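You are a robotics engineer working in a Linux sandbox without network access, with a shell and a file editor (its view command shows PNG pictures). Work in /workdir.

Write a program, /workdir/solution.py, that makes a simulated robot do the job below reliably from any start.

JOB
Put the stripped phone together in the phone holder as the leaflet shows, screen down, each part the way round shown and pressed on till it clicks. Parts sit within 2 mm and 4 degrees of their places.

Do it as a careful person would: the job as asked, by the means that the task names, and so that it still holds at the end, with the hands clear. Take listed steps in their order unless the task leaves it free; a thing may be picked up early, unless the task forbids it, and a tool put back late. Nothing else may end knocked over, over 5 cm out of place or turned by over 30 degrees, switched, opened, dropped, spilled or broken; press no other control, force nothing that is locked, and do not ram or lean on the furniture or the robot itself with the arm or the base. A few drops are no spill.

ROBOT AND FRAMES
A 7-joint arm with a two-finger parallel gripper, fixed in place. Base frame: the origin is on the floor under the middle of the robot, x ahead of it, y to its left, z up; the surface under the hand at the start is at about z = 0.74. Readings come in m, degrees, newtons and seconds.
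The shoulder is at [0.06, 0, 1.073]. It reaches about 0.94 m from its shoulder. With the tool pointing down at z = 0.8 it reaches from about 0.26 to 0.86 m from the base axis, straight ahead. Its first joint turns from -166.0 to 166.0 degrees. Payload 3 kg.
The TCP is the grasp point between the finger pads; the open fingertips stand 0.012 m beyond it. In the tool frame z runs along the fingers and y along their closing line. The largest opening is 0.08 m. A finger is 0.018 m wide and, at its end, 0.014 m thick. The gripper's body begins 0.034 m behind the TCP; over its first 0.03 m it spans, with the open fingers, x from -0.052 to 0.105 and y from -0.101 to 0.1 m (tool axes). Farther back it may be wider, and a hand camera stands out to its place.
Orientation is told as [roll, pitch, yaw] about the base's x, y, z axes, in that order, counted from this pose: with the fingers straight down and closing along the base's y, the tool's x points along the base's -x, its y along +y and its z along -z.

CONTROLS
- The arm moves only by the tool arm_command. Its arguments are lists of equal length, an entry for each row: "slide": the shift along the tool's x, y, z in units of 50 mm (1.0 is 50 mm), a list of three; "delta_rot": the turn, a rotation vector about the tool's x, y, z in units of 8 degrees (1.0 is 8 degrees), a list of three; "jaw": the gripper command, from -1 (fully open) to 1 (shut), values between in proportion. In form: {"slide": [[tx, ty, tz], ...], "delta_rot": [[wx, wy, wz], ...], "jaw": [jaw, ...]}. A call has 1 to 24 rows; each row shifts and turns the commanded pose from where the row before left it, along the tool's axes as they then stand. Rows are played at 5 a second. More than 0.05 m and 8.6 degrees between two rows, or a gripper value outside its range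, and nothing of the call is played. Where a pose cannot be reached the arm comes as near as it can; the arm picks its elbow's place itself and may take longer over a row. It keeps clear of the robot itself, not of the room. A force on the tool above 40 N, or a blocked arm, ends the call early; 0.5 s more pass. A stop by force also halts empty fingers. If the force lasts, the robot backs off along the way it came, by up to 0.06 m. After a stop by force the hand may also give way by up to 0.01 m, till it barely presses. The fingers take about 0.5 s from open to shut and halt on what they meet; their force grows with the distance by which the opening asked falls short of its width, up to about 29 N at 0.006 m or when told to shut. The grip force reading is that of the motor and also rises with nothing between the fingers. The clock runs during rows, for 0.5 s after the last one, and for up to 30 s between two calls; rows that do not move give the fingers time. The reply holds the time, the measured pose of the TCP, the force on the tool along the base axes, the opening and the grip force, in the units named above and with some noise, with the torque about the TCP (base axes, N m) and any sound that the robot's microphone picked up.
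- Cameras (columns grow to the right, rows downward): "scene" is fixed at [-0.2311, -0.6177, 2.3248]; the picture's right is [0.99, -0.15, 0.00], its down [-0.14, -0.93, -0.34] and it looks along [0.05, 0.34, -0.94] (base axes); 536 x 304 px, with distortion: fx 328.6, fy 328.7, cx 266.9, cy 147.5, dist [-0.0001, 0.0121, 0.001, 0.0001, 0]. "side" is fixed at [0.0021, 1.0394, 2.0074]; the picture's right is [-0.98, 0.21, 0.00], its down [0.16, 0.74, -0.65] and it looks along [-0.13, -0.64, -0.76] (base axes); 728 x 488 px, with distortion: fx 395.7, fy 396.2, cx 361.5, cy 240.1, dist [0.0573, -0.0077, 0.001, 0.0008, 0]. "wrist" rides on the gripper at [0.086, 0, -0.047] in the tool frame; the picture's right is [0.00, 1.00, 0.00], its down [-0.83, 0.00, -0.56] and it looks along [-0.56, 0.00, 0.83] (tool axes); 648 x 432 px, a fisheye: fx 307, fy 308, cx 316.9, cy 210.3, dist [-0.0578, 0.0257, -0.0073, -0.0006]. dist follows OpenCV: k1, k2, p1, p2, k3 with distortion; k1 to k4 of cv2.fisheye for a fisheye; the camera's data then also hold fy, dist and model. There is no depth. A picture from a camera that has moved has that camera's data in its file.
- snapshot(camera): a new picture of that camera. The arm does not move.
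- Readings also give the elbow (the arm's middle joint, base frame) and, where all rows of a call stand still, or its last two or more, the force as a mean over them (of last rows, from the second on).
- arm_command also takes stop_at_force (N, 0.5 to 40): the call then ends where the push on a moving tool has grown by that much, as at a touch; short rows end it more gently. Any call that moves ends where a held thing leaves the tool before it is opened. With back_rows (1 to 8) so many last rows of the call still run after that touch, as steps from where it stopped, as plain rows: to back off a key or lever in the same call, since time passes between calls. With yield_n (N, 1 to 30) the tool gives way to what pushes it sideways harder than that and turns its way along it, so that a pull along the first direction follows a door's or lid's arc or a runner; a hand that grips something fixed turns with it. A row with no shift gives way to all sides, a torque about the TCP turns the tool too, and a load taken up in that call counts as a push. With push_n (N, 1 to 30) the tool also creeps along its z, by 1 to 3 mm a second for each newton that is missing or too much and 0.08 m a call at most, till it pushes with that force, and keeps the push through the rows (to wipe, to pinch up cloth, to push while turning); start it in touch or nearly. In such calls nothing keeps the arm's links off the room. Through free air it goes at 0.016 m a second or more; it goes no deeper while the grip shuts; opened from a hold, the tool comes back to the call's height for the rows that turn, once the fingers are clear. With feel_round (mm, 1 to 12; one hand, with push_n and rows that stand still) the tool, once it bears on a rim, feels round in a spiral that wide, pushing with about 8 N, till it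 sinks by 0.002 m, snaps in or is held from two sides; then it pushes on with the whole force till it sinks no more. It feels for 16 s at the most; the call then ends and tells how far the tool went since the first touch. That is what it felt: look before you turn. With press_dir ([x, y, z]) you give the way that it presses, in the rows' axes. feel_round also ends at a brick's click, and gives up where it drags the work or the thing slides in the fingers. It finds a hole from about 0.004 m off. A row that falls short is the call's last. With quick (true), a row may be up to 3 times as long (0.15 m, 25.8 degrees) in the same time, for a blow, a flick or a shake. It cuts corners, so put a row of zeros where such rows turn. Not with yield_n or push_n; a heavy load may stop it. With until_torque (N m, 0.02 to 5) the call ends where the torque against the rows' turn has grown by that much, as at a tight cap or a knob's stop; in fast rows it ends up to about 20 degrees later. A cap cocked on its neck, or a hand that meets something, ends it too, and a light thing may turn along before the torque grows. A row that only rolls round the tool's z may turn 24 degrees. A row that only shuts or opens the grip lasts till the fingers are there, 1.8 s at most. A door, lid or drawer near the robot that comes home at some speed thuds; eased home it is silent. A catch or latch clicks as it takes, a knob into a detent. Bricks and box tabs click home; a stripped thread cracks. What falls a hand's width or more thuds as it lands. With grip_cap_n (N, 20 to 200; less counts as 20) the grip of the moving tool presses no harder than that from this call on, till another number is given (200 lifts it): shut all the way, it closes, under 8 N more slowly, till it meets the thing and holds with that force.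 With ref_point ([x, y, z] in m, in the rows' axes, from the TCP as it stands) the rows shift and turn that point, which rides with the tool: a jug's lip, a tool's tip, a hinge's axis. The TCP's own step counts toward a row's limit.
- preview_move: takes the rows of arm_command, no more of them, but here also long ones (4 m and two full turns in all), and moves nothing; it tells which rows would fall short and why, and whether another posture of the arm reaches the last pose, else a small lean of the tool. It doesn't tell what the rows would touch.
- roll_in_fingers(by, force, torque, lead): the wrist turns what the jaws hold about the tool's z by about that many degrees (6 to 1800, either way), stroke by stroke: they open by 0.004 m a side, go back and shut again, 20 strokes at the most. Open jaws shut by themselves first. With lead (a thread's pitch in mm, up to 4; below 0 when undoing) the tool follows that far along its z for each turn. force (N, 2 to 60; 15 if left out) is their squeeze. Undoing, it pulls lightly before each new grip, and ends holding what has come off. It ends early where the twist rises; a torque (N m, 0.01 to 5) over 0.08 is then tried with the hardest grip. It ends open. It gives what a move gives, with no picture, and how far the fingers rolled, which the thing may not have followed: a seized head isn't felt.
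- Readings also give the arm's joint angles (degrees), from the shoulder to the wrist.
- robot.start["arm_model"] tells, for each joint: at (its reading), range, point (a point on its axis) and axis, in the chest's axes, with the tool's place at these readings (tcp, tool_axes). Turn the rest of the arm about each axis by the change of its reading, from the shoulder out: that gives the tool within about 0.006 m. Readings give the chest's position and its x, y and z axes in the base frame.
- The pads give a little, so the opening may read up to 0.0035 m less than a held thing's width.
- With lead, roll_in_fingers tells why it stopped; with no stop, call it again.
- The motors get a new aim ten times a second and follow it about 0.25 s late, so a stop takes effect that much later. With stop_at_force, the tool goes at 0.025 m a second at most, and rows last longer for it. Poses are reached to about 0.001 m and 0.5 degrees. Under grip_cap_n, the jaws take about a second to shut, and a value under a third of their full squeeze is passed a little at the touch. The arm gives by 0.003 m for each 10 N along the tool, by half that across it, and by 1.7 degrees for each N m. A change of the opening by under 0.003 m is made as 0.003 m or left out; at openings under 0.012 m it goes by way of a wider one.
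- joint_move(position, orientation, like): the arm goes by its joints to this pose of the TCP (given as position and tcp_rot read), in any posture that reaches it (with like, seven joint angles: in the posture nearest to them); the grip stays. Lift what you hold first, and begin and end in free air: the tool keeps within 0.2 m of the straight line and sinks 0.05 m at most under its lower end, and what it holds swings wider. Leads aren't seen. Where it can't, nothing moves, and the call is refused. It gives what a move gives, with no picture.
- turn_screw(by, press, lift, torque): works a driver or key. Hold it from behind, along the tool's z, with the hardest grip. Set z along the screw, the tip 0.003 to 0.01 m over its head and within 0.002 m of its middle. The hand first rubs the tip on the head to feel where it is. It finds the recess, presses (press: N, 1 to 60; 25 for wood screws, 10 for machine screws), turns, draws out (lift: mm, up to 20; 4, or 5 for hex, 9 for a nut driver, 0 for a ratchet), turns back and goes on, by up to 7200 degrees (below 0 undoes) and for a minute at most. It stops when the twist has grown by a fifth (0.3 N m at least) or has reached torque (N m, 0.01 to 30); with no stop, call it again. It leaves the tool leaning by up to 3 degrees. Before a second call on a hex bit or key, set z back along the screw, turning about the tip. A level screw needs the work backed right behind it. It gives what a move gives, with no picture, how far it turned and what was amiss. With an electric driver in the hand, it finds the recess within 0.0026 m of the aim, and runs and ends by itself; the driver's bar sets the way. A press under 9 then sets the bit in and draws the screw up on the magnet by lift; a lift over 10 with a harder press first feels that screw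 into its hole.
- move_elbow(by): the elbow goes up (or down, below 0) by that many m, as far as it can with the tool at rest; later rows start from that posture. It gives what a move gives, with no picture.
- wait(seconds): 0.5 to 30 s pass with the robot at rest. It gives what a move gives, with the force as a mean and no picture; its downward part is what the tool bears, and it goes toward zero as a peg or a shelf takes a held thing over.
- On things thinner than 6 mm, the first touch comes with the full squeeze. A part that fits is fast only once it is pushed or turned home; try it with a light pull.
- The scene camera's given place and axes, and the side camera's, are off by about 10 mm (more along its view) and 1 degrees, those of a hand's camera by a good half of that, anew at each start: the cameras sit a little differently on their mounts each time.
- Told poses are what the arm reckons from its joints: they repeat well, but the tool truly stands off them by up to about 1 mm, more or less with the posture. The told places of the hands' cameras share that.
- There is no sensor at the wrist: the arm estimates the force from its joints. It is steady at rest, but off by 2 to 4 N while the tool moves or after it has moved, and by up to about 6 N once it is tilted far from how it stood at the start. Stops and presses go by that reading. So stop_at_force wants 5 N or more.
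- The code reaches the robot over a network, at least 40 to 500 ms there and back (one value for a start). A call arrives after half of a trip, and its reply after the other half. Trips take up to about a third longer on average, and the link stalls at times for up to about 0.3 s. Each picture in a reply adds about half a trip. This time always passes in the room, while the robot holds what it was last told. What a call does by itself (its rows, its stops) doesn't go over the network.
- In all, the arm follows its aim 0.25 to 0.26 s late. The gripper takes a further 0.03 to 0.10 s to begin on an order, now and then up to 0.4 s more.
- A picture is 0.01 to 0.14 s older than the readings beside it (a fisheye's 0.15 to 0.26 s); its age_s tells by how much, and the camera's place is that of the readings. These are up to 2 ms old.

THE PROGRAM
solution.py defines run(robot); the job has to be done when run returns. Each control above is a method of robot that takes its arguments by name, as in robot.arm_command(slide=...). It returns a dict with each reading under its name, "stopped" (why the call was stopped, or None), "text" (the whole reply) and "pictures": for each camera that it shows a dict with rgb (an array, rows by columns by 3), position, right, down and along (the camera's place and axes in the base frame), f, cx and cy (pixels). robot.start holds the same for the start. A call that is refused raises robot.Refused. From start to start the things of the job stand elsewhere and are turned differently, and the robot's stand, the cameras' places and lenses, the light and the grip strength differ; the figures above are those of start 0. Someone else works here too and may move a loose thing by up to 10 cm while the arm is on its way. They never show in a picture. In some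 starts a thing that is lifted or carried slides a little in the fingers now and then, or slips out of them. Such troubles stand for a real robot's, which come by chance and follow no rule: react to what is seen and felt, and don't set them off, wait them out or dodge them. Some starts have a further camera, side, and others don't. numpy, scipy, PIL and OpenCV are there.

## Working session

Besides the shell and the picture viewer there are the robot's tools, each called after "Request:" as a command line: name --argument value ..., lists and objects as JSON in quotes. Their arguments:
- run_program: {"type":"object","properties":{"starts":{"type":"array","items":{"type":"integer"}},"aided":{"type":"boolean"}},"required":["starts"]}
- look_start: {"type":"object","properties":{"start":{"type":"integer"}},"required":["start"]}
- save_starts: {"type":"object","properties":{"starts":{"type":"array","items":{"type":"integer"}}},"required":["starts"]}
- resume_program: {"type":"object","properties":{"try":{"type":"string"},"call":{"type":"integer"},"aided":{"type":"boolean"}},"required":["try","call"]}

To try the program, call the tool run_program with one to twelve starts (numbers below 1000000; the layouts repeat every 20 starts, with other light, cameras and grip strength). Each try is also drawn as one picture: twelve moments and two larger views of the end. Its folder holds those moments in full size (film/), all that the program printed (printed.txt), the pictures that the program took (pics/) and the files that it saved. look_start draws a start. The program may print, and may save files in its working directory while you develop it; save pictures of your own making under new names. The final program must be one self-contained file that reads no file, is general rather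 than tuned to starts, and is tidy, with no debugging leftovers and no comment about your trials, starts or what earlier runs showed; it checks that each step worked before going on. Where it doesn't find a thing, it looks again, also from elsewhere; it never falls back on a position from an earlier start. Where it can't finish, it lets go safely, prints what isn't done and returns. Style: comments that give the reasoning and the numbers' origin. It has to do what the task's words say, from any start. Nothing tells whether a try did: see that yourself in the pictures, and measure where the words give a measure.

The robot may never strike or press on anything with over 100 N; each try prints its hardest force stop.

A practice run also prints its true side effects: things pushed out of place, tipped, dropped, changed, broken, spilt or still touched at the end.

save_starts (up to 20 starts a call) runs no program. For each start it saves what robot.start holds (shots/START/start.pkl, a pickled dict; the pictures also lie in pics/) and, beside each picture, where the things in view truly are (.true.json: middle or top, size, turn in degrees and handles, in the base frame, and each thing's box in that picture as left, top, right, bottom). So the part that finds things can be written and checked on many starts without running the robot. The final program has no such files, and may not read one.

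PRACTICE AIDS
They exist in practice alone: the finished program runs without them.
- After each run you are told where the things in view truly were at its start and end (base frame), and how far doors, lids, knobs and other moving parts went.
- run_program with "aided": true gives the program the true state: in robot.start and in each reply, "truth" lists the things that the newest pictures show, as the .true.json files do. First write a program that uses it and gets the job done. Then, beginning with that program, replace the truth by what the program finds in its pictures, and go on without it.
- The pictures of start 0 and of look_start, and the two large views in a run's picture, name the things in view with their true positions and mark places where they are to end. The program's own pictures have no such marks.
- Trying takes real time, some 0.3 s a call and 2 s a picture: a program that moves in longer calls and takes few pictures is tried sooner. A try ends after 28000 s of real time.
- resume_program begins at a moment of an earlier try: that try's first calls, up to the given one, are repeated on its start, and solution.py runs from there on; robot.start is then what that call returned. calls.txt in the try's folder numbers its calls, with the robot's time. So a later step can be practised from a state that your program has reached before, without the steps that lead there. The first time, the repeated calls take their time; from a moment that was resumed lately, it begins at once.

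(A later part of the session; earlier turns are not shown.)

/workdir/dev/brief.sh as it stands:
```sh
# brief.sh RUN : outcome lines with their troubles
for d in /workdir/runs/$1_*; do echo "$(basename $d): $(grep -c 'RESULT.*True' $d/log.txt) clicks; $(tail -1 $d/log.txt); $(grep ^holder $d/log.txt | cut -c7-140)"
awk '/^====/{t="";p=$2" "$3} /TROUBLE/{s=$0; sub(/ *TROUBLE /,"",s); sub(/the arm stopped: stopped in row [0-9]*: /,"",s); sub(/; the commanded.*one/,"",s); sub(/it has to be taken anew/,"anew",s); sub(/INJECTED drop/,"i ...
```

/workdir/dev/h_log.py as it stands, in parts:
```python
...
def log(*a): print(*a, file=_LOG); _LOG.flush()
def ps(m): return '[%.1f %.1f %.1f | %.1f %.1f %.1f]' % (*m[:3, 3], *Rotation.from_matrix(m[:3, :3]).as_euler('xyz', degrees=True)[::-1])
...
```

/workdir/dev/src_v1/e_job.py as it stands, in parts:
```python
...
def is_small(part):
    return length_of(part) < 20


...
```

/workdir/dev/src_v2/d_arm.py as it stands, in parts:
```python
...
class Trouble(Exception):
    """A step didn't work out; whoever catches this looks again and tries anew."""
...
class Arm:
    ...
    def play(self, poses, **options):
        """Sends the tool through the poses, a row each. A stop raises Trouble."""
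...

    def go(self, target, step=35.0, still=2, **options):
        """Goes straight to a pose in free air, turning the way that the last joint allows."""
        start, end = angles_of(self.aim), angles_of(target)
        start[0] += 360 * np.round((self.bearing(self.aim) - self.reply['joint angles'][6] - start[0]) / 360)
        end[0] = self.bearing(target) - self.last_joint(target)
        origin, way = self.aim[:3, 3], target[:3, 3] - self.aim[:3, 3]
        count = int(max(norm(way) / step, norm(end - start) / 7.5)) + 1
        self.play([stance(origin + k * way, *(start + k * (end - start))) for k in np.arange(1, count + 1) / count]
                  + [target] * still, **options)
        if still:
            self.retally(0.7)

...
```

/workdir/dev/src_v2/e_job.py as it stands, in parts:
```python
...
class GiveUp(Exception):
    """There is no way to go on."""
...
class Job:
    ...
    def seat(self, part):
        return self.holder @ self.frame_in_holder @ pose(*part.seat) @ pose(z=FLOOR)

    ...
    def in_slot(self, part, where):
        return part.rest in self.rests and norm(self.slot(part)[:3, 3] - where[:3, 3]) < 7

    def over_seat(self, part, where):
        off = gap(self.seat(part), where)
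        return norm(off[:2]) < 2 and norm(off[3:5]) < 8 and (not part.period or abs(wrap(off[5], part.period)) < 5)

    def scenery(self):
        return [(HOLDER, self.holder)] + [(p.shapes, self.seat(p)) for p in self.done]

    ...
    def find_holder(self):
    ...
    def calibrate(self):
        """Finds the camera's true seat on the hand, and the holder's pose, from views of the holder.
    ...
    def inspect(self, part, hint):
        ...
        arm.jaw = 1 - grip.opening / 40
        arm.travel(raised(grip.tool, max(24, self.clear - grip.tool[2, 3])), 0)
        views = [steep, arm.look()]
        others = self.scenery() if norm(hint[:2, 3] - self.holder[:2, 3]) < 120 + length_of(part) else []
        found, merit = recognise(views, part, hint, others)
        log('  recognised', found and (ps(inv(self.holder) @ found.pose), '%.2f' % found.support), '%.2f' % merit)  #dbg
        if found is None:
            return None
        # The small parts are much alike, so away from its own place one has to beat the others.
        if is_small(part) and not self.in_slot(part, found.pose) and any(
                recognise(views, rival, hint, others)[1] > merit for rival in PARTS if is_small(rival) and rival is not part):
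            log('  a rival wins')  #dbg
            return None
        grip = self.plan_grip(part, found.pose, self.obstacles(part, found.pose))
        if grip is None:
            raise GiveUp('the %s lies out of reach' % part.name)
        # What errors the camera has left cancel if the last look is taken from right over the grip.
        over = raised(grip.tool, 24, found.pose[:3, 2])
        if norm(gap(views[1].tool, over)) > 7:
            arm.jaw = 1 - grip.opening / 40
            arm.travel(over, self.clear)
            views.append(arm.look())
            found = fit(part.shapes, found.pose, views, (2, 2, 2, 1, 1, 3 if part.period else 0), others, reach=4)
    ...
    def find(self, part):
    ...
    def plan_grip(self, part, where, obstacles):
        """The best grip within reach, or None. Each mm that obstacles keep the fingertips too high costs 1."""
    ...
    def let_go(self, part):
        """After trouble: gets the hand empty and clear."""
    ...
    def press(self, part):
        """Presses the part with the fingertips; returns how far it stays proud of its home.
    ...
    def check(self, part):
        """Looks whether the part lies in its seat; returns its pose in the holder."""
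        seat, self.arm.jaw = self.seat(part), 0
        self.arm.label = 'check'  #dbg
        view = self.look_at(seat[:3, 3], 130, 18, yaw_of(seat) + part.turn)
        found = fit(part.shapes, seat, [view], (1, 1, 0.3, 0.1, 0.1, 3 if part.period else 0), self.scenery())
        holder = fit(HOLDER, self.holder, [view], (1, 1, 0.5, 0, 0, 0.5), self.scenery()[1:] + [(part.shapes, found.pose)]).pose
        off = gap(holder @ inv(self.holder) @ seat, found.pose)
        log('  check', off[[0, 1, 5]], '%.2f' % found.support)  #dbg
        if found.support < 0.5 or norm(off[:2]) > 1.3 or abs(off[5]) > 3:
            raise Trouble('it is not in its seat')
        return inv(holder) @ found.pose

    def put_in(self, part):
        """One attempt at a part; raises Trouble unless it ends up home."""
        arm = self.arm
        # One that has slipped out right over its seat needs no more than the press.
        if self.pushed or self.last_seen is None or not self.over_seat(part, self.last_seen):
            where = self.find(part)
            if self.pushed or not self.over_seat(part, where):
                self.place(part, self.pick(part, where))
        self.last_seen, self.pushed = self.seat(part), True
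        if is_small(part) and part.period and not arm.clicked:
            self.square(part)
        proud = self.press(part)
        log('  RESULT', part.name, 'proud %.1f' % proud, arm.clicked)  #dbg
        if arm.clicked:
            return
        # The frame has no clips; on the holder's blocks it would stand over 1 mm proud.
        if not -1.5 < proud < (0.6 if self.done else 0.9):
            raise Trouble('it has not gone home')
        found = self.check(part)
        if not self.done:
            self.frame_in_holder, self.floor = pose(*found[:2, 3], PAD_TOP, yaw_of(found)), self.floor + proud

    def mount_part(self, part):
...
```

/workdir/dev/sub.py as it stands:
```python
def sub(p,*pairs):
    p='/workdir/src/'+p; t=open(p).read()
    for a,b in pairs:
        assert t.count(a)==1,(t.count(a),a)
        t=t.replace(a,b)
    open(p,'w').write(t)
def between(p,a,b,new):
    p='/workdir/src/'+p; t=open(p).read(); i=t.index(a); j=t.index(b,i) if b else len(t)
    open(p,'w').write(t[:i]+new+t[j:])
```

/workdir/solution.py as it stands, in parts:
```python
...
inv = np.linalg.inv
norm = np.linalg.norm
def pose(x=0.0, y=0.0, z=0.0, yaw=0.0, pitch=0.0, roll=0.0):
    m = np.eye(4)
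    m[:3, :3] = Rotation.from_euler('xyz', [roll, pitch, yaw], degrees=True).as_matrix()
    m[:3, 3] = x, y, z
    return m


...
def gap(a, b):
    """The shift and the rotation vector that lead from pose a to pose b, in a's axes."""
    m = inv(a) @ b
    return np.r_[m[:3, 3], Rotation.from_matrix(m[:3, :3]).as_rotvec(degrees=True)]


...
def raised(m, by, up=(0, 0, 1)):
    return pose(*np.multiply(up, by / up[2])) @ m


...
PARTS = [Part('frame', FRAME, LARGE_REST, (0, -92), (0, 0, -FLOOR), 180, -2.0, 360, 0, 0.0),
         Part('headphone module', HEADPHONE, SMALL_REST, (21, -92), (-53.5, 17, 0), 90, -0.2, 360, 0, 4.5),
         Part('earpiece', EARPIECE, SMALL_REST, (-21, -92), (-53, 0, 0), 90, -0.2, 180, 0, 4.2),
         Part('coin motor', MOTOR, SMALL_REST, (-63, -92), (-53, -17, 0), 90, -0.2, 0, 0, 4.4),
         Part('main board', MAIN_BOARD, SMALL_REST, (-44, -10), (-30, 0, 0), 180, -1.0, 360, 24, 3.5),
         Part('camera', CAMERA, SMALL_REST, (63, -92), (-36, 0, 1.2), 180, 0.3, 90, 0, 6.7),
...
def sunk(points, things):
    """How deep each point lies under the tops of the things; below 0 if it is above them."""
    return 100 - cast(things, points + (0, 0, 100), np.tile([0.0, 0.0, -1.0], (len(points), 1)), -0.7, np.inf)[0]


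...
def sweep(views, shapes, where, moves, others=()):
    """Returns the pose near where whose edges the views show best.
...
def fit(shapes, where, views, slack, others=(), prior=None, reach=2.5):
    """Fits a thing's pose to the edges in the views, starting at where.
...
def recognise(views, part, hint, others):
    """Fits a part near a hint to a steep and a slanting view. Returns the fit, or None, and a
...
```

```bash
cd /workdir/dev; cat > ed.py <<'E'
from sub import *
sub('d_arm.py',
('''    def go(self, target, step=35.0, still=2, **options):
        """Goes straight to a pose in free air, turning the way that the last joint allows."""
''','''    def go(self, target, step=None, still=2):
        """Goes straight to a pose in free air, turning the way that the last joint allows.

        step is the length of a row. A part is carried slowly, so that it isn't flung if it slips.
        """
        step = step or (12 if self.grips else 35)
'''),
('''                  + [target] * still, **options)''','''                  + [target] * still)'''))
sub('e_job.py',
('''        # The small parts are much alike, so away from its own place one has to beat the others.
        if is_small(part) and not self.in_slot(part, found.pose) and any(
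                recognise(views, rival, hint, others)[1] > merit for rival in PARTS if is_small(rival) and rival is not part):
            log('  a rival wins')  #dbg
            return None
        grip = self.plan_grip(part, found.pose, self.obstacles(part, found.pose))
''','''        # A small part is much like the other three, or a chip on a board. So away from its own place
        # it has to fit well, to lie where nothing else does, and to fit better than the others.
        obstacles, rivals = self.obstacles(part, found.pose), [p for p in PARTS if is_small(p) and p is not part]
        if is_small(part) and not self.in_slot(part, found.pose) and (
                found.support < 0.6 or sunk(found.pose[None, :3, 3], obstacles)[0] > 2.5
                or any(recognise(views, rival, hint, others)[1] > merit for rival in rivals)):
            log('  doubted')  #dbg
            return None
        grip = self.plan_grip(part, found.pose, obstacles)
'''),
('''        found = fit(part.shapes, seat, [view], (1, 1, 0.3, 0.1, 0.1, 3 if part.period else 0), self.scenery())
''','''        turn = 4 if part.period else 0
        rough = sweep([view], part.shapes, seat, np.diag((6, 6, 0, 0, 0, turn)), self.scenery())
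        found = fit(part.shapes, rough, [view], (1, 1, 0.3, 0.1, 0.1, turn), self.scenery())
'''),
('''        # One that has slipped out right over its seat needs no more than the press.
        if self.pushed or self.last_seen is None or not self.over_seat(part, self.last_seen):
            where = self.find(part)
''','''        # A part that has slipped out right over its seat needs no more than the press. A small dark
        # one hardly shows there, so the fingers feel for it instead.
        if self.pushed or self.last_seen is None or not (is_small(part) and self.over_seat(part, self.last_seen)):
            where = self.find(part)
'''))
E
python ed.py
cat > h_y.py <<'E'
KEY={'frame':'phone frame','headphone module':'headphone','earpiece':'earpiece','coin motor':'coin','main board':'main board','camera':'square camera','charging board':'charging board','inner cover':'inner cover','loudspeaker':'loudspeaker','battery':'battery','back shell':'back shell'}
_F = {}
_place, _lower, _look_at = Job.place, Job.lower, Job.look_at
ATTEMPTS = 7
def _open_at(j, poses, k):
    arm = j.arm; rows = []
    if k > 18: arm.play(poses[:k - 18]); poses = poses[k - 18:]; k = 18
    for t in poses[:k + 3]: rows.append(gap(arm.aim, t)); arm.aim = t
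    rows = np.array(rows); op = 1 - min(80, arm.opening + 5) / 40
    arm.reply = arm.robot.arm_command(slide=(rows[:, :3] / 50).tolist(), delta_rot=(rows[:, 3:] / 8).tolist(), jaw=[arm.jaw] * (k + 1) + [op] * (len(rows) - k - 1))
    arm.jaw = op; arm.aim = arm.here
    log('  injected at', ps(inv(j.holder) @ arm.here @ j.held))
    raise Trouble('INJECTED drop')
def _place2(j, part, before):
    arm, rng = j.arm, _F['rng']
    if _F.get('fault') == 'drop':
        _F['fault'] = None
        target = raised(j.seat(part) @ inv(j.held), 20); poses = []; aim = arm.aim
        def fake(p, **k): poses.extend(p); arm.aim = p[-1]
        arm.play = fake; top = max(j.clear, target[2, 3])
        arm.go(raised(aim, top - aim[2, 3]), still=0); arm.go(raised(target, top - target[2, 3]), still=0); poses += [poses[-1]] * 3
        del arm.play; arm.aim = aim
        _open_at(j, poses, int(rng.integers(0, len(poses) - 2)))
    return _place(j, part, before)
def _look_at2(j, point, distance, *a):
    if distance == 180 and j.floor: raise GiveUp('not found in the first overviews')
    return _look_at(j, point, distance, *a)
Job.place, Job.look_at = _place2, _look_at2
def _run(robot):
    j = Job(robot); arm = j.arm; j.find_holder(); j.calibrate()
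    _F['rng'] = rng = np.random.default_rng(int(abs(robot.start['position'][0]) * 1e4 + robot.start['pictures']['wrist']['rgb'].sum()))
    fails = 0
    for part in PARTS:
        fault = _F['fault'] = None if is_small(part) else 'drop'; n = robot.n
        try: j.mount_part(part); out = 'ok' if arm.clicked or part is PARTS[0] else 'ok-unclicked'
        except GiveUp as e:
            out = 'FAILED %s' % e; fails += 1
        t = [v for k, v in robot.known.items() if KEY[part.name] in k]
        if fault or out != 'ok': log('OUTCOME %-16s %-4s calls %d-%d %s %s' % (part.name, fault, n, robot.n, out, t[0] if t and out != 'ok' else ''))
        if out.startswith('FAILED'):
            with suppress(Trouble): j.let_go(part)
            if part is PARTS[0] or fails > 1 or t and norm(np.subtract(t[0][0], j.holder[:3, 3])) < 90: break
            j.done.append(part)
    arm.go(raised(arm.aim, 100))
E
cd ..; python dev/build.py dev/h_log.py dev/h_y.py; python -m py_compile solution.py
```

```text
(no output)
```

Request:
run_program --starts '[120,121,122,123,124,125,126,127,128,129]' --aided true

```text
start 120: the program ran to its end; ended at 1881 s after 1033 calls; force stops 1, the hardest at 40 N; side effects: none; picture: runs/031_start120/film.png
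truly, at the start (base frame, m): phone frame middle [0.456, -0.368, 0.754], turned -65.0 degrees; coin motor middle [0.449, 0.208, 0.753], turned -88.0 degrees; grilled earpiece middle [0.451, 0.166, 0.753], turned -88.0 degrees; headphone module middle [0.452, 0.124, 0.753], turned -88.0 degrees; phone main board middle [0.532, 0.193, 0.753], turned -88.0 degrees; square camera middle [0.454, 0.082, 0.754], turned -88.0 degrees; narrow charging board middle [0.535, 0.108, 0.753], turned -88.0 degrees; inner cover middle [0.624, 0.191, 0.753], turned -88.0 degrees; long loudspeaker middle [0.627, 0.111, 0.754], turned -88.0 degrees; flat battery middle [0.539, -0.329, 0.754], turned -65.0 degrees; phone back shell middle [0.622, -0.29, 0.755], turned -65.0 degrees; large parts rest middle [0.539, -0.329, 0.749], turned -65.0 degrees; small parts rest middle [0.543, 0.148, 0.748], turned -88.0 degrees; phone leaflet middle [0.849, -0.094, 0.873], turned -93.0 degrees
truly, at the end (base frame, m): phone frame middle [0.578, -0.085, 0.76], turned -90.0 degrees; phone main board middle [0.578, -0.055, 0.762], turned -90.0 degrees; square camera middle [0.578, -0.049, 0.765], turned -91.0 degrees; narrow charging board middle [0.552, 0.052, 0.742], turned 58.0 degrees; inner cover middle [0.578, -0.047, 0.765], turned -90.0 degrees; long loudspeaker middle [0.578, -0.138, 0.764], turned -90.0 degrees; flat battery middle [0.578, -0.101, 0.763], turned -90.0 degrees; phone back shell middle [0.578, -0.085, 0.764], turned -90.0 degrees; phone leaflet middle [0.849, -0.094, 0.873], turned -93.0 degrees; small parts rest middle [0.543, 0.148, 0.748], turned -88.0 degrees; large parts rest middle [0.539, -0.329, 0.749], turned -65.0 degrees; small plug middle [0.553, 0.285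, 0.744], turned -90.0 degrees

start 121: the program ran to its end; ended at 1852 s after 840 calls; force stops 0; side effects: none; picture: runs/031_start121/film.png
truly, at the start (base frame, m): phone frame middle [0.553, 0.176, 0.754], turned -36.0 degrees; coin motor middle [0.199, 0.578, 0.753], turned -50.0 degrees; grilled earpiece middle [0.226, 0.546, 0.753], turned -50.0 degrees; headphone module middle [0.253, 0.513, 0.753], turned -50.0 degrees; phone main board middle [0.273, 0.617, 0.753], turned -50.0 degrees; square camera middle [0.279, 0.481, 0.754], turned -50.0 degrees; narrow charging board middle [0.328, 0.551, 0.753], turned -50.0 degrees; inner cover middle [0.347, 0.672, 0.753], turned -50.0 degrees; long loudspeaker middle [0.398, 0.61, 0.754], turned -50.0 degrees; flat battery middle [0.607, 0.25, 0.754], turned -36.0 degrees; phone back shell middle [0.662, 0.324, 0.755], turned -36.0 degrees; small parts rest middle [0.31, 0.588, 0.748], turned -50.0 degrees; small plug middle [0.189, 0.663, 0.744], turned -45.0 degrees; charging lead middle [0.084, 0.628, 0.742]; large plug middle [0.119, 0.735, 0.744], turned -45.0 degrees; blue phone middle [0.259, 0.796, 0.769], turned -45.0 degrees
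truly, at the end (base frame, m): phone frame middle [0.497, 0.399, 0.761], turned -46.0 degrees; coin motor middle [0.448, 0.425, 0.756], turned -46.0 degrees; grilled earpiece middle [0.461, 0.437, 0.757], turned -46.0 degrees; headphone module middle [0.473, 0.449, 0.758], turned -46.0 degrees; phone main board middle [0.476, 0.42, 0.76], turned -46.0 degrees; square camera middle [0.472, 0.425, 0.761], turned -47.0 degrees; narrow charging board middle [0.505, 0.384, 0.766], turned -50.0 degrees; inner cover middle [0.346, 0.671, 0.753], turned -50.0 degrees; long loudspeaker middle [0.398, 0.609, 0.754], turned -50.0 degrees; flat battery middle [0.607, 0.25, 0.754], turned -36.0 degrees; phone back shell middle [0.662, 0.324, 0.755], turned -36.0 degrees; large parts rest middle [0.607, 0.25, 0.749], turned -36.0 degrees; phone leaflet middle [0.733, 0.58, 0.873], turned -58.0 degrees; small parts rest middle [0.309, 0.588, 0.748], turned -50.0 degrees; worn thumb stick middle [0.808, 0.179, 0.753], turned -45.0 degrees; worn thumb stick middle [0.854, 0.133, 0.753], turned -45.0 degrees

start 122: the program ran to its end; ended at 1535 s after 805 calls; force stops 0; side effects: none; picture: runs/031_start122/film.png
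truly, at the start (base frame, m): phone frame middle [0.503, 0.145, 0.754], turned -65.0 degrees; coin motor middle [0.171, 0.481, 0.753], turned -35.0 degrees; grilled earpiece middle [0.206, 0.457, 0.753], turned -35.0 degrees; headphone module middle [0.241, 0.434, 0.753], turned -35.0 degrees; phone main board middle [0.233, 0.538, 0.753], turned -35.0 degrees; square camera middle [0.275, 0.41, 0.754], turned -35.0 degrees; narrow charging board middle [0.303, 0.49, 0.753], turned -35.0 degrees; inner cover middle [0.289, 0.612, 0.753], turned -35.0 degrees; long loudspeaker middle [0.355, 0.566, 0.754], turned -35.0 degrees; flat battery middle [0.587, 0.183, 0.754], turned -65.0 degrees; phone back shell middle [0.67, 0.222, 0.755], turned -65.0 degrees; small parts rest middle [0.275, 0.521, 0.748], turned -35.0 degrees; large parts rest middle [0.587, 0.183, 0.749], turned -65.0 degrees; phone leaflet middle [0.67, 0.53, 0.873], turned -36.0 degrees
truly, at the end (base frame, m): phone frame middle [0.438, 0.389, 0.761], turned -44.0 degrees; phone main board middle [0.417, 0.41, 0.764], turned -44.0 degrees; narrow charging board middle [0.476, 0.352, 0.764], turned -44.0 degrees; inner cover middle [0.411, 0.415, 0.766], turned -44.0 degrees; long loudspeaker middle [0.473, 0.349, 0.765], turned -44.0 degrees; flat battery middle [0.587, 0.183, 0.754], turned -65.0 degrees; phone back shell middle [0.67, 0.222, 0.755], turned -65.0 degrees; worn thumb stick middle [0.773, 0.144, 0.753], turned -45.0 degrees; worn thumb stick middle [0.819, 0.098, 0.753], turned -45.0 degrees; large parts rest middle [0.587, 0.183, 0.749], turned -65.0 degrees; new thumb stick middle [0.875, -0.033, 0.766], turned -45.0 degrees; controller leaflet middle [1.069, 0.128, 0.873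], turned -45.0 degrees; controller faceplate middle [0.893, -0.047, 0.761], turned -45.0 degrees; stick retainer middle [0.891, -0.049, 0.757], turned -45.0 degrees; phone leaflet middle [0.67, 0.53, 0.873], turned -36.0 degrees; game controller middle [0.876, -0.064, 0.751], turned -45.0 degrees

start 123: the program ran to its end; ended at 1748 s after 849 calls; force stops 0; side effects: none; picture: runs/031_start123/film.png
truly, at the start (base frame, m): phone frame middle [0.57, 0.145, 0.754], turned -44.0 degrees; coin motor middle [0.235, 0.478, 0.753], turned -35.0 degrees; grilled earpiece middle [0.269, 0.454, 0.753], turned -35.0 degrees; headphone module middle [0.304, 0.43, 0.753], turned -35.0 degrees; phone main board middle [0.297, 0.535, 0.753], turned -35.0 degrees; square camera middle [0.338, 0.406, 0.754], turned -35.0 degrees; narrow charging board middle [0.366, 0.486, 0.753], turned -35.0 degrees; inner cover middle [0.353, 0.608, 0.753], turned -35.0 degrees; long loudspeaker middle [0.419, 0.561, 0.754], turned -35.0 degrees; flat battery middle [0.634, 0.211, 0.754], turned -44.0 degrees; phone back shell middle [0.698, 0.276, 0.755], turned -44.0 degrees; small parts rest middle [0.339, 0.517, 0.748], turned -35.0 degrees; large parts rest middle [0.634, 0.211, 0.749], turned -44.0 degrees; small plug middle [0.225, 0.628, 0.744], turned -45.0 degrees
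truly, at the end (base frame, m): phone frame middle [0.504, 0.384, 0.76], turned -45.0 degrees; coin motor middle [0.455, 0.409, 0.763], turned -44.0 degrees; grilled earpiece middle [0.467, 0.421, 0.763], turned -44.0 degrees; headphone module middle [0.479, 0.434, 0.763], turned -45.0 degrees; phone main board middle [0.483, 0.405, 0.762], turned -45.0 degrees; square camera middle [0.479, 0.409, 0.765], turned -45.0 degrees; narrow charging board middle [0.542, 0.347, 0.763], turned -43.0 degrees; inner cover middle [0.433, 0.485, 0.745], turned -44.0 degrees; long loudspeaker middle [0.542, 0.347, 0.765], turned -44.0 degrees; flat battery middle [0.634, 0.211, 0.754], turned -44.0 degrees; phone back shell middle [0.698, 0.276, 0.755], turned -44.0 degrees; large parts rest middle [0.634, 0.211, 0.749], turned -44.0 degrees; phone leaflet middle [0.727, 0.522, 0.873], turned -44.0 degrees; worn thumb stick middle [0.844, 0.144, 0.753], turned -45.0 degrees; worn thumb stick middle [0.89, 0.098, 0.753], turned -45.0 degrees; small parts rest middle [0.339, 0.517, 0.748], turned -35.0 degrees

start 124: the program ran to its end; ended at 1791 s after 1041 calls; force stops 0; side effects: none; picture: runs/031_start124/film.png
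truly, at the start (base frame, m): phone frame middle [0.58, 0.124, 0.754], turned -54.0 degrees; coin motor middle [0.227, 0.443, 0.753], turned -33.0 degrees; grilled earpiece middle [0.262, 0.42, 0.753], turned -33.0 degrees; headphone module middle [0.297, 0.397, 0.753], turned -33.0 degrees; phone main board middle [0.287, 0.502, 0.753], turned -33.0 degrees; square camera middle [0.332, 0.374, 0.754], turned -33.0 degrees; narrow charging board middle [0.358, 0.456, 0.753], turned -33.0 degrees; inner cover middle [0.341, 0.577, 0.753], turned -33.0 degrees; long loudspeaker middle [0.408, 0.533, 0.754], turned -33.0 degrees; flat battery middle [0.654, 0.178, 0.754], turned -54.0 degrees; phone back shell middle [0.729, 0.232, 0.755], turned -54.0 degrees; small parts rest middle [0.33, 0.486, 0.748], turned -33.0 degrees; small plug middle [0.225, 0.628, 0.744], turned -45.0 degrees; charging lead middle [0.119, 0.593, 0.742]; phone leaflet middle [0.695, 0.639, 0.873], turned -36.0 degrees; blue phone middle [0.294, 0.761, 0.769], turned -45.0 degrees
truly, at the end (base frame, m): phone frame middle [0.505, 0.384, 0.76], turned -45.0 degrees; phone main board middle [0.483, 0.405, 0.762], turned -44.0 degrees; square camera middle [0.479, 0.409, 0.765], turned -46.0 degrees; narrow charging board middle [0.542, 0.347, 0.763], turned -45.0 degrees; inner cover middle [0.478, 0.411, 0.765], turned -45.0 degrees; long loudspeaker middle [0.542, 0.346, 0.764], turned -45.0 degrees; flat battery middle [0.516, 0.373, 0.763], turned -45.0 degrees; phone back shell middle [0.505, 0.384, 0.764], turned -45.0 degrees; small parts rest middle [0.33, 0.486, 0.748], turned -33.0 degrees; large parts rest middle [0.654, 0.178, 0.749], turned -54.0 degrees; phone leaflet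 middle [0.695, 0.639, 0.873], turned -36.0 degrees; small plug middle [0.225, 0.628, 0.744], turned -45.0 degrees; worn thumb stick middle [0.844, 0.144, 0.753], turned -45.0 degrees

start 125: the program ran to its end; ended at 1216 s after 615 calls; force stops 0; side effects: none; picture: runs/031_start125/film.png
truly, at the start (base frame, m): phone frame middle [0.542, 0.262, 0.754], turned -68.0 degrees; coin motor middle [0.234, 0.641, 0.753], turned -57.0 degrees; grilled earpiece middle [0.257, 0.606, 0.753], turned -57.0 degrees; headphone module middle [0.28, 0.571, 0.753], turned -57.0 degrees; phone main board middle [0.313, 0.671, 0.753], turned -57.0 degrees; square camera middle [0.302, 0.535, 0.754], turned -57.0 degrees; narrow charging board middle [0.359, 0.599, 0.753], turned -57.0 degrees; inner cover middle [0.392, 0.717, 0.753], turned -57.0 degrees; long loudspeaker middle [0.436, 0.649, 0.754], turned -57.0 degrees; flat battery middle [0.627, 0.297, 0.754], turned -68.0 degrees; phone back shell middle [0.712, 0.331, 0.755], turned -68.0 degrees; small parts rest middle [0.345, 0.638, 0.748], turned -57.0 degrees; large parts rest middle [0.627, 0.297, 0.749], turned -68.0 degrees; small plug middle [0.189, 0.734, 0.744], turned -45.0 degrees
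truly, at the end (base frame, m): phone frame middle [0.469, 0.49, 0.76], turned -45.0 degrees; coin motor middle [0.419, 0.516, 0.763], turned -45.0 degrees; grilled earpiece middle [0.431, 0.528, 0.763], turned -45.0 degrees; headphone module middle [0.443, 0.54, 0.763], turned -44.0 degrees; phone main board middle [0.388, 0.575, 0.746], turned 132.0 degrees; square camera middle [0.442, 0.515, 0.763], turned -46.0 degrees; narrow charging board middle [0.359, 0.599, 0.753], turned -57.0 degrees; inner cover middle [0.392, 0.717, 0.753], turned -57.0 degrees; long loudspeaker middle [0.436, 0.649, 0.754], turned -57.0 degrees; flat battery middle [0.627, 0.297, 0.754], turned -68.0 degrees; phone back shell middle [0.712, 0.331, 0.755], turned -68.0 degrees; large parts rest middle [0.627, 0.297, 0.749], turned -68.0 degrees; small parts rest middle [0.345, 0.638, 0.748], turned -57.0 degrees; phone leaflet middle [0.699, 0.706, 0.873], turned -55.0 degrees; worn thumb stick middle [0.808, 0.25, 0.753], turned -45.0 degrees

start 126: the program ran to its end; ended at 1608 s after 855 calls; force stops 0; side effects: none; picture: runs/031_start126/film.png
truly, at the start (base frame, m): phone frame middle [0.458, 0.148, 0.754], turned -45.0 degrees; coin motor middle [0.16, 0.5, 0.753], turned -52.0 degrees; grilled earpiece middle [0.186, 0.467, 0.753], turned -52.0 degrees; headphone module middle [0.212, 0.434, 0.753], turned -52.0 degrees; phone main board middle [0.236, 0.536, 0.753], turned -52.0 degrees; square camera middle [0.238, 0.401, 0.754], turned -52.0 degrees; narrow charging board middle [0.288, 0.47, 0.753], turned -52.0 degrees; inner cover middle [0.311, 0.59, 0.753], turned -52.0 degrees; long loudspeaker middle [0.361, 0.526, 0.754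], turned -52.0 degrees; flat battery middle [0.523, 0.213, 0.754], turned -45.0 degrees; phone back shell middle [0.588, 0.278, 0.755], turned -45.0 degrees; large parts rest middle [0.523, 0.213, 0.749], turned -45.0 degrees
truly, at the end (base frame, m): phone frame middle [0.433, 0.384, 0.76], turned -45.0 degrees; phone main board middle [0.412, 0.406, 0.762], turned -45.0 degrees; square camera middle [0.408, 0.41, 0.765], turned -46.0 degrees; narrow charging board middle [0.471, 0.347, 0.763], turned -45.0 degrees; inner cover middle [0.407, 0.411, 0.765], turned -45.0 degrees; long loudspeaker middle [0.465, 0.353, 0.764], turned -51.0 degrees; flat battery middle [0.523, 0.213, 0.754], turned -45.0 degrees; phone back shell middle [0.588, 0.278, 0.755], turned -45.0 degrees; large parts rest middle [0.523, 0.213, 0.749], turned -45.0 degrees; worn thumb stick middle [0.773, 0.144, 0.753], turned -45.0 degrees; worn thumb stick middle [0.819, 0.098, 0.753], turned -45.0 degrees; phone leaflet middle [0.577, 0.648, 0.873], turned -38.0 degrees; small parts rest middle [0.271, 0.507, 0.748], turned -52.0 degrees

start 127: the program ran to its end; ended at 2064 s after 1169 calls; force stops 1, the hardest at 40 N; side effects: none; picture: runs/031_start127/film.png
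truly, at the start (base frame, m): phone frame middle [0.572, 0.125, 0.754], turned -47.0 degrees; coin motor middle [0.197, 0.508, 0.753], turned -51.0 degrees; grilled earpiece middle [0.224, 0.476, 0.753], turned -51.0 degrees; headphone module middle [0.25, 0.443, 0.753], turned -51.0 degrees; phone main board middle [0.272, 0.546, 0.753], turned -51.0 degrees; square camera middle [0.277, 0.411, 0.754], turned -51.0 degrees; narrow charging board middle [0.326, 0.481, 0.753], turned -51.0 degrees; inner cover middle [0.346, 0.601, 0.753], turned -51.0 degrees; long loudspeaker middle [0.397, 0.539, 0.754], turned -51.0 degrees; flat battery middle [0.639, 0.188, 0.754], turned -47.0 degrees; phone back shell middle [0.706, 0.251, 0.755], turned -47.0 degrees; small parts rest middle [0.308, 0.518, 0.748], turned -51.0 degrees; large parts rest middle [0.639, 0.188, 0.749], turned -47.0 degrees; phone leaflet middle [0.696, 0.571, 0.873], turned -36.0 degrees; small plug middle [0.189, 0.592, 0.744], turned -45.0 degrees
truly, at the end (base frame, m): phone frame middle [0.469, 0.349, 0.76], turned -45.0 degrees; phone main board middle [0.448, 0.37, 0.762], turned -45.0 degrees; square camera middle [0.444, 0.374, 0.765], turned -46.0 degrees; narrow charging board middle [0.506, 0.311, 0.763], turned -45.0 degrees; inner cover middle [0.443, 0.375, 0.765], turned -45.0 degrees; long loudspeaker middle [0.507, 0.311, 0.764], turned -45.0 degrees; flat battery middle [0.567, 0.261, 0.745], turned -46.0 degrees; phone back shell middle [0.469, 0.349, 0.764], turned -45.0 degrees; small parts rest middle [0.31, 0.517, 0.748], turned -51.0 degrees; large parts rest middle [0.639, 0.188, 0.749], turned -47.0 degrees; phone leaflet middle [0.696, 0.571, 0.873], turned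 -36.0 degrees; small plug middle [0.189, 0.592, 0.744], turned -45.0 degrees; worn thumb stick middle [0.808, 0.108, 0.753], turned -45.0 degrees

start 128: the program ran to its end; ended at 943 s after 508 calls; force stops 0; side effects: none; picture: runs/031_start128/film.png
truly, at the start (base frame, m): phone frame middle [0.542, 0.022, 0.754], turned -56.0 degrees; coin motor middle [0.204, 0.425, 0.753], turned -42.0 degrees; grilled earpiece middle [0.235, 0.397, 0.753], turned -42.0 degrees; headphone module middle [0.266, 0.369, 0.753], turned -42.0 degrees; phone main board middle [0.273, 0.474, 0.753], turned -42.0 degrees; square camera middle [0.297, 0.341, 0.754], turned -42.0 degrees; narrow charging board middle [0.336, 0.417, 0.753], turned -42.0 degrees; inner cover middle [0.338, 0.539, 0.753], turned -42.0 degrees; long loudspeaker middle [0.398, 0.485, 0.754], turned -42.0 degrees; flat battery middle [0.618, 0.073, 0.754], turned -56.0 degrees; phone back shell middle [0.695, 0.124, 0.755], turned -56.0 degrees; large parts rest middle [0.618, 0.073, 0.749], turned -56.0 degrees
truly, at the end (base frame, m): phone frame middle [0.469, 0.278, 0.76], turned -45.0 degrees; phone main board middle [0.448, 0.299, 0.764], turned -45.0 degrees; narrow charging board middle [0.336, 0.417, 0.753], turned -42.0 degrees; inner cover middle [0.338, 0.539, 0.753], turned -42.0 degrees; long loudspeaker middle [0.398, 0.485, 0.754], turned -42.0 degrees; flat battery middle [0.618, 0.073, 0.754], turned -56.0 degrees; phone back shell middle [0.695, 0.124, 0.755], turned -56.0 degrees; large parts rest middle [0.618, 0.073, 0.749], turned -56.0 degrees; worn thumb stick middle [0.808, 0.037, 0.753], turned -45.0 degrees; worn thumb stick middle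 [0.854, -0.008, 0.753], turned -45.0 degrees; new thumb stick middle [0.91, -0.139, 0.766], turned -45.0 degrees; controller faceplate middle [0.928, -0.153, 0.761], turned -45.0 degrees; game controller middle [0.911, -0.17, 0.751], turned -45.0 degrees; new thumb stick middle [0.943, -0.172, 0.766], turned -45.0 degrees; phone leaflet middle [0.671, 0.455, 0.873], turned -49.0 degrees; controller leaflet middle [1.104, 0.022, 0.873], turned -45.0 degrees

start 129: the program ran to its end; ended at 524 s after 325 calls; force stops 0; side effects: none; picture: runs/031_start129/film.png
truly, at the start (base frame, m): phone frame middle [0.624, 0.264, 0.754], turned -53.0 degrees; coin motor middle [0.281, 0.588, 0.753], turned -61.0 degrees; grilled earpiece middle [0.301, 0.551, 0.753], turned -61.0 degrees; headphone module middle [0.321, 0.515, 0.753], turned -61.0 degrees; phone main board middle [0.361, 0.612, 0.753], turned -61.0 degrees; square camera middle [0.342, 0.478, 0.754], turned -61.0 degrees; narrow charging board middle [0.402, 0.538, 0.753], turned -61.0 degrees; inner cover middle [0.444, 0.652, 0.753], turned -61.0 degrees; long loudspeaker middle [0.483, 0.582, 0.754], turned -61.0 degrees; flat battery middle [0.698, 0.319, 0.754], turned -53.0 degrees; phone back shell middle [0.772, 0.374, 0.755], turned -53.0 degrees
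truly, at the end (base frame, m): phone frame middle [0.575, 0.455, 0.76], turned -45.0 degrees; coin motor middle [0.281, 0.588, 0.753], turned -61.0 degrees; grilled earpiece middle [0.301, 0.551, 0.753], turned -61.0 degrees; headphone module middle [0.321, 0.515, 0.753], turned -61.0 degrees; phone main board middle [0.361, 0.612, 0.753], turned -61.0 degrees; square camera middle [0.342, 0.478, 0.754], turned -61.0 degrees; narrow charging board middle [0.402, 0.538, 0.753], turned -61.0 degrees; inner cover middle [0.444, 0.652, 0.753], turned -61.0 degrees; long loudspeaker middle [0.483, 0.582, 0.754], turned -61.0 degrees; flat battery middle [0.698, 0.319, 0.754], turned -53.0 degrees; phone back shell middle [0.772, 0.374, 0.755], turned -53.0 degrees; large parts rest middle [0.698, 0.319, 0.749], turned -53.0 degrees; small parts rest middle [0.392, 0.577, 0.748], turned -61.0 degrees; phone leaflet middle [0.756, 0.714, 0.873], turned -36.0 degrees; small plug middle [0.295, 0.698, 0.744], turned -45.0 degrees; worn thumb stick middle [0.914, 0.214, 0.753], turned -45.0 degrees
```

```bash
cd /workdir; bash dev/brief.sh 031 0 | cut -c1-420 | sed 's/; *\[.*//'
```

```text
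031_start120: 9 clicks; calls 1033 time 1839
  frame            drop calls 29-151 ok  | inj 47 | anew 78
  main board       drop calls 283-372 ok  | inj 296 | the force on the tool passed its limit at 40 N (the readings
  charging board   drop calls 412-664 FAILED not found in the first overviews ((np.float64(552.0), np.float64(52.0), np.float64(742.0)), 58.0, 177) | inj 433
  inner cover      drop calls 666-720 ok  | inj 679
  loudspeaker      drop calls 720-782 ok  | inj 738
  battery          drop calls 782-918 ok  | inj 796 | anew 843
  back shell       drop calls 918-1032 ok  | inj 933 | anew 958
031_start121: 5 clicks; calls 840 time 1868
  frame            drop calls 30-103 ok  | inj 47
  main board       drop calls 247-318 ok  | inj 267
  charging board   drop calls 361-837 FAILED not found in the first overviews ((np.float64(505.0), np.float64(384.0), np.float64(766.0)), -50.0, 8) | inj 377 | it has not gone home 435 | it has not gone home 624
031_start122: 7 clicks; calls 805 time 1455
  frame            drop calls 29-139 ok  | inj 48 | anew 73
  main board       drop calls 280-387 ok  | inj 297 | anew 321
  charging board   drop calls 428-494 ok  | inj 449
  inner cover      drop calls 494-616 ok  | inj 513 | anew 550
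  loudspeaker      drop calls 616-802 FAILED not found in the first overviews ((np.float64(473.0), np.float64(349.0), np.float64(765.0)), -44.0, 6) | inj 630 | the fingers do not get down beside it 658 | it has not gone home 733
031_start123: 6 clicks; calls 849 time 1699
  frame            drop calls 29-168 ok  | inj 47 | anew 73 | the held thing left the tool 76 | anew 100
  main board       drop calls 301-375 ok  | inj 314
  charging board   drop calls 429-489 ok  | inj 444
  inner cover      drop calls 489-563 FAILED not found in the first overviews ((np.float64(433.0), np.float64(485.0), np.float64(745.0)), -44.0, 6) | inj 502
  loudspeaker      drop calls 565-846 FAILED not found in the first overviews ((np.float64(542.0), np.float64(347.0), np.float64(765.0)), -44.0, 0) | inj 584 | the fingers do not get down beside it 654 | it is not between the fingers 749
031_start124: 10 clicks; calls 1041 time 1678
  frame            drop calls 30-97 ok  | inj 46
  main board       drop calls 233-320 ok  | inj 254
  charging board   drop calls 364-499 ok  | inj 384
  inner cover      drop calls 499-565 ok  | inj 514
  loudspeaker      drop calls 565-805 ok  | inj 579 | it has slid in the fingers 619 | it has slid in the fingers 679 | it has slid in the fingers 736
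  battery          drop calls 805-923 ok  | inj 820 | anew 851
  back shell       drop calls 923-1040 ok  | inj 943 | anew 968
031_start125: 3 clicks; calls 615 time 1301
  frame            drop calls 29-93 ok  | inj 45
  main board       drop calls 232-419 FAILED not found in the first overviews ((np.float64(388.0), np.float64(575.0), np.float64(746.0)), 132.0, 180) | inj 248
  camera           None calls 421-612 FAILED not found in the first overviews ((np.float64(442.0), np.float64(515.0), np.float64(763.0)), -46.0, 0) | it has not gone home 476
031_start126: 7 clicks; calls 855 time 1582
  frame            drop calls 29-153 ok  | inj 47 | anew 72
  main board       drop calls 291-366 ok  | inj 307
  charging board   drop calls 408-683 ok  | inj 422 | it is not between the fingers 449 | it is not between the fingers 477 | it is not between the fingers 546 | anew 615
  inner cover      drop calls 683-744 ok  | inj 699
  loudspeaker      drop calls 744-852 FAILED not found in the first overviews ((np.float64(465.0), np.float64(353.0), np.float64(764.0)), -51.0, 8) | inj 760
031_start127: 9 clicks; calls 1169 time 2011
  frame            drop calls 29-138 ok  | inj 48 | anew 74
  main board       drop calls 323-403 ok  | inj 342
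  charging board   drop calls 445-562 ok  | inj 464 | the held thing left the tool 487
  inner cover      drop calls 562-679 ok  | inj 576 | anew 615
  loudspeaker      drop calls 679-827 ok  | inj 693 | anew 726 | anew 765
  battery          drop calls 827-1004 FAILED not found in the first overviews ((np.float64(564.0), np.float64(258.0), np.float64(745.0)), -46.0, 5) | inj 846
  back shell       drop calls 1006-1168 ok  | inj 1022 | anew 1050 | the force on the tool passed its limit at 40 N (the readings
031_start128: 3 clicks; calls 508 time 1048
  frame            drop calls 29-145 ok  | inj 46 | anew 73
  main board       drop calls 283-505 FAILED not found in the first overviews ((np.float64(448.0), np.float64(299.0), np.float64(764.0)), -45.0, 0) | inj 297
031_start129: 0 clicks; calls 325 time 447
  frame            drop calls 26-322 FAILED the frame could not be put in ((np.float64(575.0), np.float64(455.0), np.float64(760.0)), -45.0, 0) | inj 43 | anew 70 | it has not gone home 131 | it has not gone home 176 | it has not gone home 231 | it has not gone home 276 | it has not gone home 322
```

```bash
cd /workdir; cut -c1-200 runs/031_start129/log.txt | head -75
```

```text
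  view 0 (array([-1.31,  0.48,  1.33,  0.14, -0.62, -0.1 ]), '0.99')
  view 1 (array([ 2.85, -1.51,  0.09, -0.02,  0.15, -0.02]), '0.95')
  view 3 (array([-0.3 ,  0.96, -0.05, -0.03,  0.  ,  0.06]), '0.91')
  view 4 (array([-0.4 , -0.55, -0.27,  0.16,  0.01,  0.07]), '0.90')
  view 5 (array([ 0.23,  0.06,  0.19,  0.07, -0.22, -0.08]), '0.85')
  view 6 (array([-0.82,  0.24, -0.27,  0.15,  0.09,  0.01]), '1.00')
  view 7 (array([ 0.19,  0.24,  0.63,  0.35, -0.08, -0.08]), '0.95')
  view 8 (array([-0.12,  0.24,  0.13,  0.25, -0.23,  0.04]), '0.88')
  view 9 (array([ 0.27,  0.06,  0.54,  0.45, -0.15, -0.06]), '0.94')
  view 10 (array([-0.39, -0.31,  0.16,  0.21,  0.04,  0.04]), '1.00')
holder [574.2 456.7 741.3 | -44.9 0.0 0.0] mount [ 1.36 -3.76 -2.68  0.01  0.12  1.01] 10 [0.29 0.22 0.51 0.39 0.17 0.08]
==== frame 26
  overview 235 -15 0.90(170 -99) 0.49(185 -101) 0.45(182 -36) 0.43(153 -7) 0.72(170 -99) 0.45(201 -103) 0.41(68 -18) 0.38(69 17)
  inspect [170.5 -98.7 10.8 | -8.6 0.0 0.0] ['0.87', '0.44']
  recognised ('[170.2 -100.3 11.2 | -8.4 -0.2 0.0]', '0.78') 1.66
  grip 180 [0.0 0.0 -2.0 | 180.0 0.0 0.0] opening 64.8 True spare 176
  descent 7.3:1 4.1:0 2.2:0 -0.0:-0  [0.12 0.33 0.03]
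  gripped 56.1 of 56.8, 18 N, load 0
      truth phone frame [624, 264, 754] (-53.0, 1)
  in hand [-0.32 -0.05 -0.22] [-0.44 -0.01  0.17] 0.63
  injected at [89.9 -53.4 40.9 | -4.5 0.0 -0.1]
  TROUBLE INJECTED drop 43
      truth phone frame [605, 336, 758] (-49.0, 4)
  inspect [89.9 -53.4 10.8 | -4.5 0.0 0.0] ['0.65', '0.31']
  recognised ('[105.5 -62.4 15.9 | -4.4 3.4 1.7]', '0.71') 1.37
  again [105.5 -62.4 15.7 | -4.4 3.6 2.3] 0.70
  grip 180 [-0.0 -0.0 -2.0 | 180.0 0.0 0.0] opening 64.8 False spare 164
  descent 18.1:1 15.0:0 13.1:1 10.8:1 7.4:0 5.4:0 3.0:1 -0.3:1 -0.3:1  [-0.03  0.23  0.27]
  gripped 56.1 of 56.8, 19 N, load 2
  in hand [ 0.01 -0.01 -0.17] [-0.28  0.05  0.21] 0.63
  TROUBLE it has to be taken anew 70
  lay aside [0.0 -105.0 0.0 | -0.0 0.0 0.0]
  down [-0.   -0.04 -3.15  0.    0.2  -0.19] 14.1:0 13.0:0 11.8:1 10.5:1 9.3:1 8.2:1 7.1:2 6.2:4 
      truth phone frame [500, 380, 743] (-45.0, 0)
  inspect [0.0 -105.0 0.0 | -0.0 0.0 0.0] ['0.83', '0.45']
  recognised ('[0.3 -105.5 0.3 | 0.3 -0.2 0.2]', '0.73') 1.56
  again [0.2 -105.5 0.1 | 0.3 -0.1 0.2] 0.69
  grip 180 [0.0 -0.0 -0.9 | 180.0 0.0 0.0] opening 64.8 True spare 214
  descent 17.7:0 15.2:-0 13.0:0 10.6:-0 7.4:-0 5.1:0 2.9:-0 1.8:4  [ 0.11 -0.61 -1.8 ]
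  gripped 55.9 of 56.8, 18 N, load 4
  in hand [ 0.06 -0.01 -0.05] [ 0.04 -0.02  0.18] 0.62
      truth phone frame [574, 455, 780] (-45.0, 0)
  watch [-0.06  0.02  0.08] [-0.11  0.01  0.05] 0.62 opening 55.9
  holder at hover [-0.16  0.23  0.31  0.    0.   -0.06] 0.80
  down [ 0.3  -0.15 -0.33 -0.   -0.    0.01] 7.6:0 6.6:0 5.5:0 4.8:2 3.3:1 3.3:5 
      truth phone frame [575, 455, 760] (-45.0, 0)
  watch [ 0.13  0.03 -0.13] [ 0.18  0.14 -0.03] 0.61 opening 55.9
  press 2.2:0 1.3:0 1.2:3 1.1:7 1.1:9
  RESULT frame proud 1.1 False
  TROUBLE it has not gone home 131
  inspect [0.0 -0.0 16.8 | -0.0 0.0 0.0] ['0.60', '0.31']
  recognised ('[0.5 0.1 17.1 | -0.1 -0.1 0.2]', '0.68') 1.28
  grip 180 [-0.0 -0.0 -2.0 | 180.0 0.0 0.0] opening 64.8 True spare 114
  descent 18.1:0 14.9:0 12.7:0 10.9:0 7.5:-0 5.7:-0 2.6:0 0.5:0 0.5:0  [ 0.13 -0.27 -0.47]
  gripped 56.1 of 56.8, 18 N, load 1
  in hand [-0.    0.   -0.19] [ 0.19  0.1  -0.21] 0.61
      truth phone frame [575, 455, 780] (-45.0, 0)
  watch [-0.12 -0.02  0.11] [ 0.02 -0.04  0.02] 0.61 opening 55.9
  holder at hover [ 0.12 -0.11  0.22  0.    0.    0.17] 0.79
  down [ 0.39 -0.43  0.14 -0.   -0.    0.1 ] 8.3:0 7.2:-0 6.2:0 4.6:0 3.3:0 2.9:3 2.9:5 
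      truth phone frame [575, 455, 760] (-45.0, 0)
  watch [ 0.15  0.03 -0.14] [-0.01  0.04 -0.05] 0.60 opening 55.9
  press 2.5:0 1.7:1 1.5:3 1.4:7 1.4:9
  RESULT frame proud 1.4 False
  TROUBLE it has not gone home 176
  inspect [-0.0 0.0 16.8 | -0.0 0.0 0.0] ['0.52', '0.29']
  recognised ('[0.6 0.2 17.1 | -0.1 -0.2 0.1]', '0.65') 1.17
  grip 180 [0.0 0.0 -2.0 | 180.0 0.0 0.0] opening 64.8 True spare 113
  descent 18.1:0 14.8:1 12.6:1 10.0:1 7.9:1 4.7:1 2.7:1 -0.2:0 -0.2:0  [0.32 0.21 0.17]
  gripped 56.1 of 56.8, 18 N, load 0
  in hand [-0.42 -0.01 -0.06] [0.2  0.56 0.23] 0.61
      truth phone frame [574, 456, 780] (-45.0, 1)
  watch [-0.11  0.01  0.1 ] [-0.08 -0.01  0.07] 0.60 opening 56.1
  holder at hover [ 0.05 -0.01 -0.18  0.    0.   -0.04] 0.78
  down [-0.04 -0.14 -0.16  0.1   0.3   0.07] 7.8:0 6.6:0 5.6:0 4.5:0 3.5:1 3.3:3 3.2:5 
```

```bash
cd /workdir; grep -h "RESULT frame" runs/03[01]*/log.txt | awk '{printf "%s ", $4}'; echo; grep -h "^holder" runs/03[01]*/log.txt | awk '{printf "%s ", $4}'; echo; for d in runs/03[01]*; do echo $(basename $d) $(grep "^holder" $d/log.txt | awk '{print $4}') $(grep RESULT $d/log.txt | sed 's/.*proud //; s/ True//; s/ False/f/' | tr '\n' ' '); done
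```

```text
0.0 0.1 0.1 -0.6 0.2 -0.1 0.1 -0.1 0.7 -0.4 0.0 -0.1 0.2 -0.2 0.3 0.1 -0.3 0.1 -1.3 0.2 0.6 1.1 1.4 1.1 1.1 1.3 
740.5 740.5 740.3 740.5 740.1 740.3 739.9 740.4 739.8 740.5 740.2 739.7 740.3 740.5 740.6 739.3 740.4 740.4 741.9 740.5 740.4 741.3 
030_start100 740.5 0.0f -0.3 -0.3 -0.1 -0.1 0.2 -0.3 0.2 0.0 0.0 -0.1
030_start101 740.5 0.1f -0.2 0.1 0.0 -0.0 0.0 -0.1 0.1 0.2 0.1 0.0
030_start102 740.3 0.1f -0.2 -0.1 0.0 -0.3 -0.1 -0.4 0.0 -0.2 0.1 -0.1
030_start111 740.5 -0.6f -0.1 -0.0 -0.3 0.1 -0.1 -0.2 0.2 -0.1 0.1 0.1
030_start113 740.1 0.2f 0.2 0.1 0.2 0.5 -0.0 -0.3 0.2 -0.0 0.2 0.2
030_start114 740.3 -0.1f -0.1 0.0 0.0 -0.1 0.2 -0.1 1.9f 0.3 0.2 0.1 0.3
030_start116 739.9 0.1f 0.0 0.2 0.1 -0.2 0.1 -0.3 0.3 0.1 0.2 -0.1
030_start117 740.4 -0.1f 0.1 0.2 0.2 -0.0 -0.1 -0.0 0.4 -0.0 0.1 0.0
030_start12 739.8 0.7f -0.2 -0.2 -0.2 0.1 -0.0 -0.4 0.4 0.2 0.2 0.1
030_start18 740.5 -0.4f 0.1 0.1 0.1 0.2 0.1 0.0 0.2 0.0 0.0 0.0
030_start8 740.2 0.0f -0.5 -0.1 -0.2 -0.1 -0.0 -0.4 0.4 -0.0 0.2 -0.1
030_start9 739.7 -0.1f -0.0 0.1 -0.1 -0.1 -0.2 -0.5 0.2 -0.2 -0.2 0.0
031_start120 740.3 0.2f -0.2 -0.3 -0.5 -0.3 -0.3 0.1 -0.2 -0.1 -0.2
031_start121 740.5 -0.2f -0.1 -0.1 0.0 0.1 -0.1 2.4f 2.6f
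031_start122 740.6 0.3f 0.0 -0.2 -0.3 -0.4 -0.1 -0.5 0.1 0.6f
031_start123 739.3 0.1f -0.3 0.1 -0.4 -0.2 -0.0 -0.5
031_start124 740.4 -0.3f 0.0 0.2 0.2 0.1 0.2 0.0 0.5 0.1 0.1 0.3
031_start125 740.4 0.1f -0.4 -0.2 -0.3 -1.5f
031_start126 741.9 -1.3f -0.4 -0.4 -0.2 -0.1 0.0 0.7 1.0
031_start127 740.5 0.2f -0.1 -0.3 -0.3 -0.4 -0.2 -0.4 -0.1 -0.2 -0.1
031_start128 740.4 0.6f 0.0 -0.1 0.1
031_start129 741.3 1.1f 1.4f 1.1f 1.1f 1.3f
```

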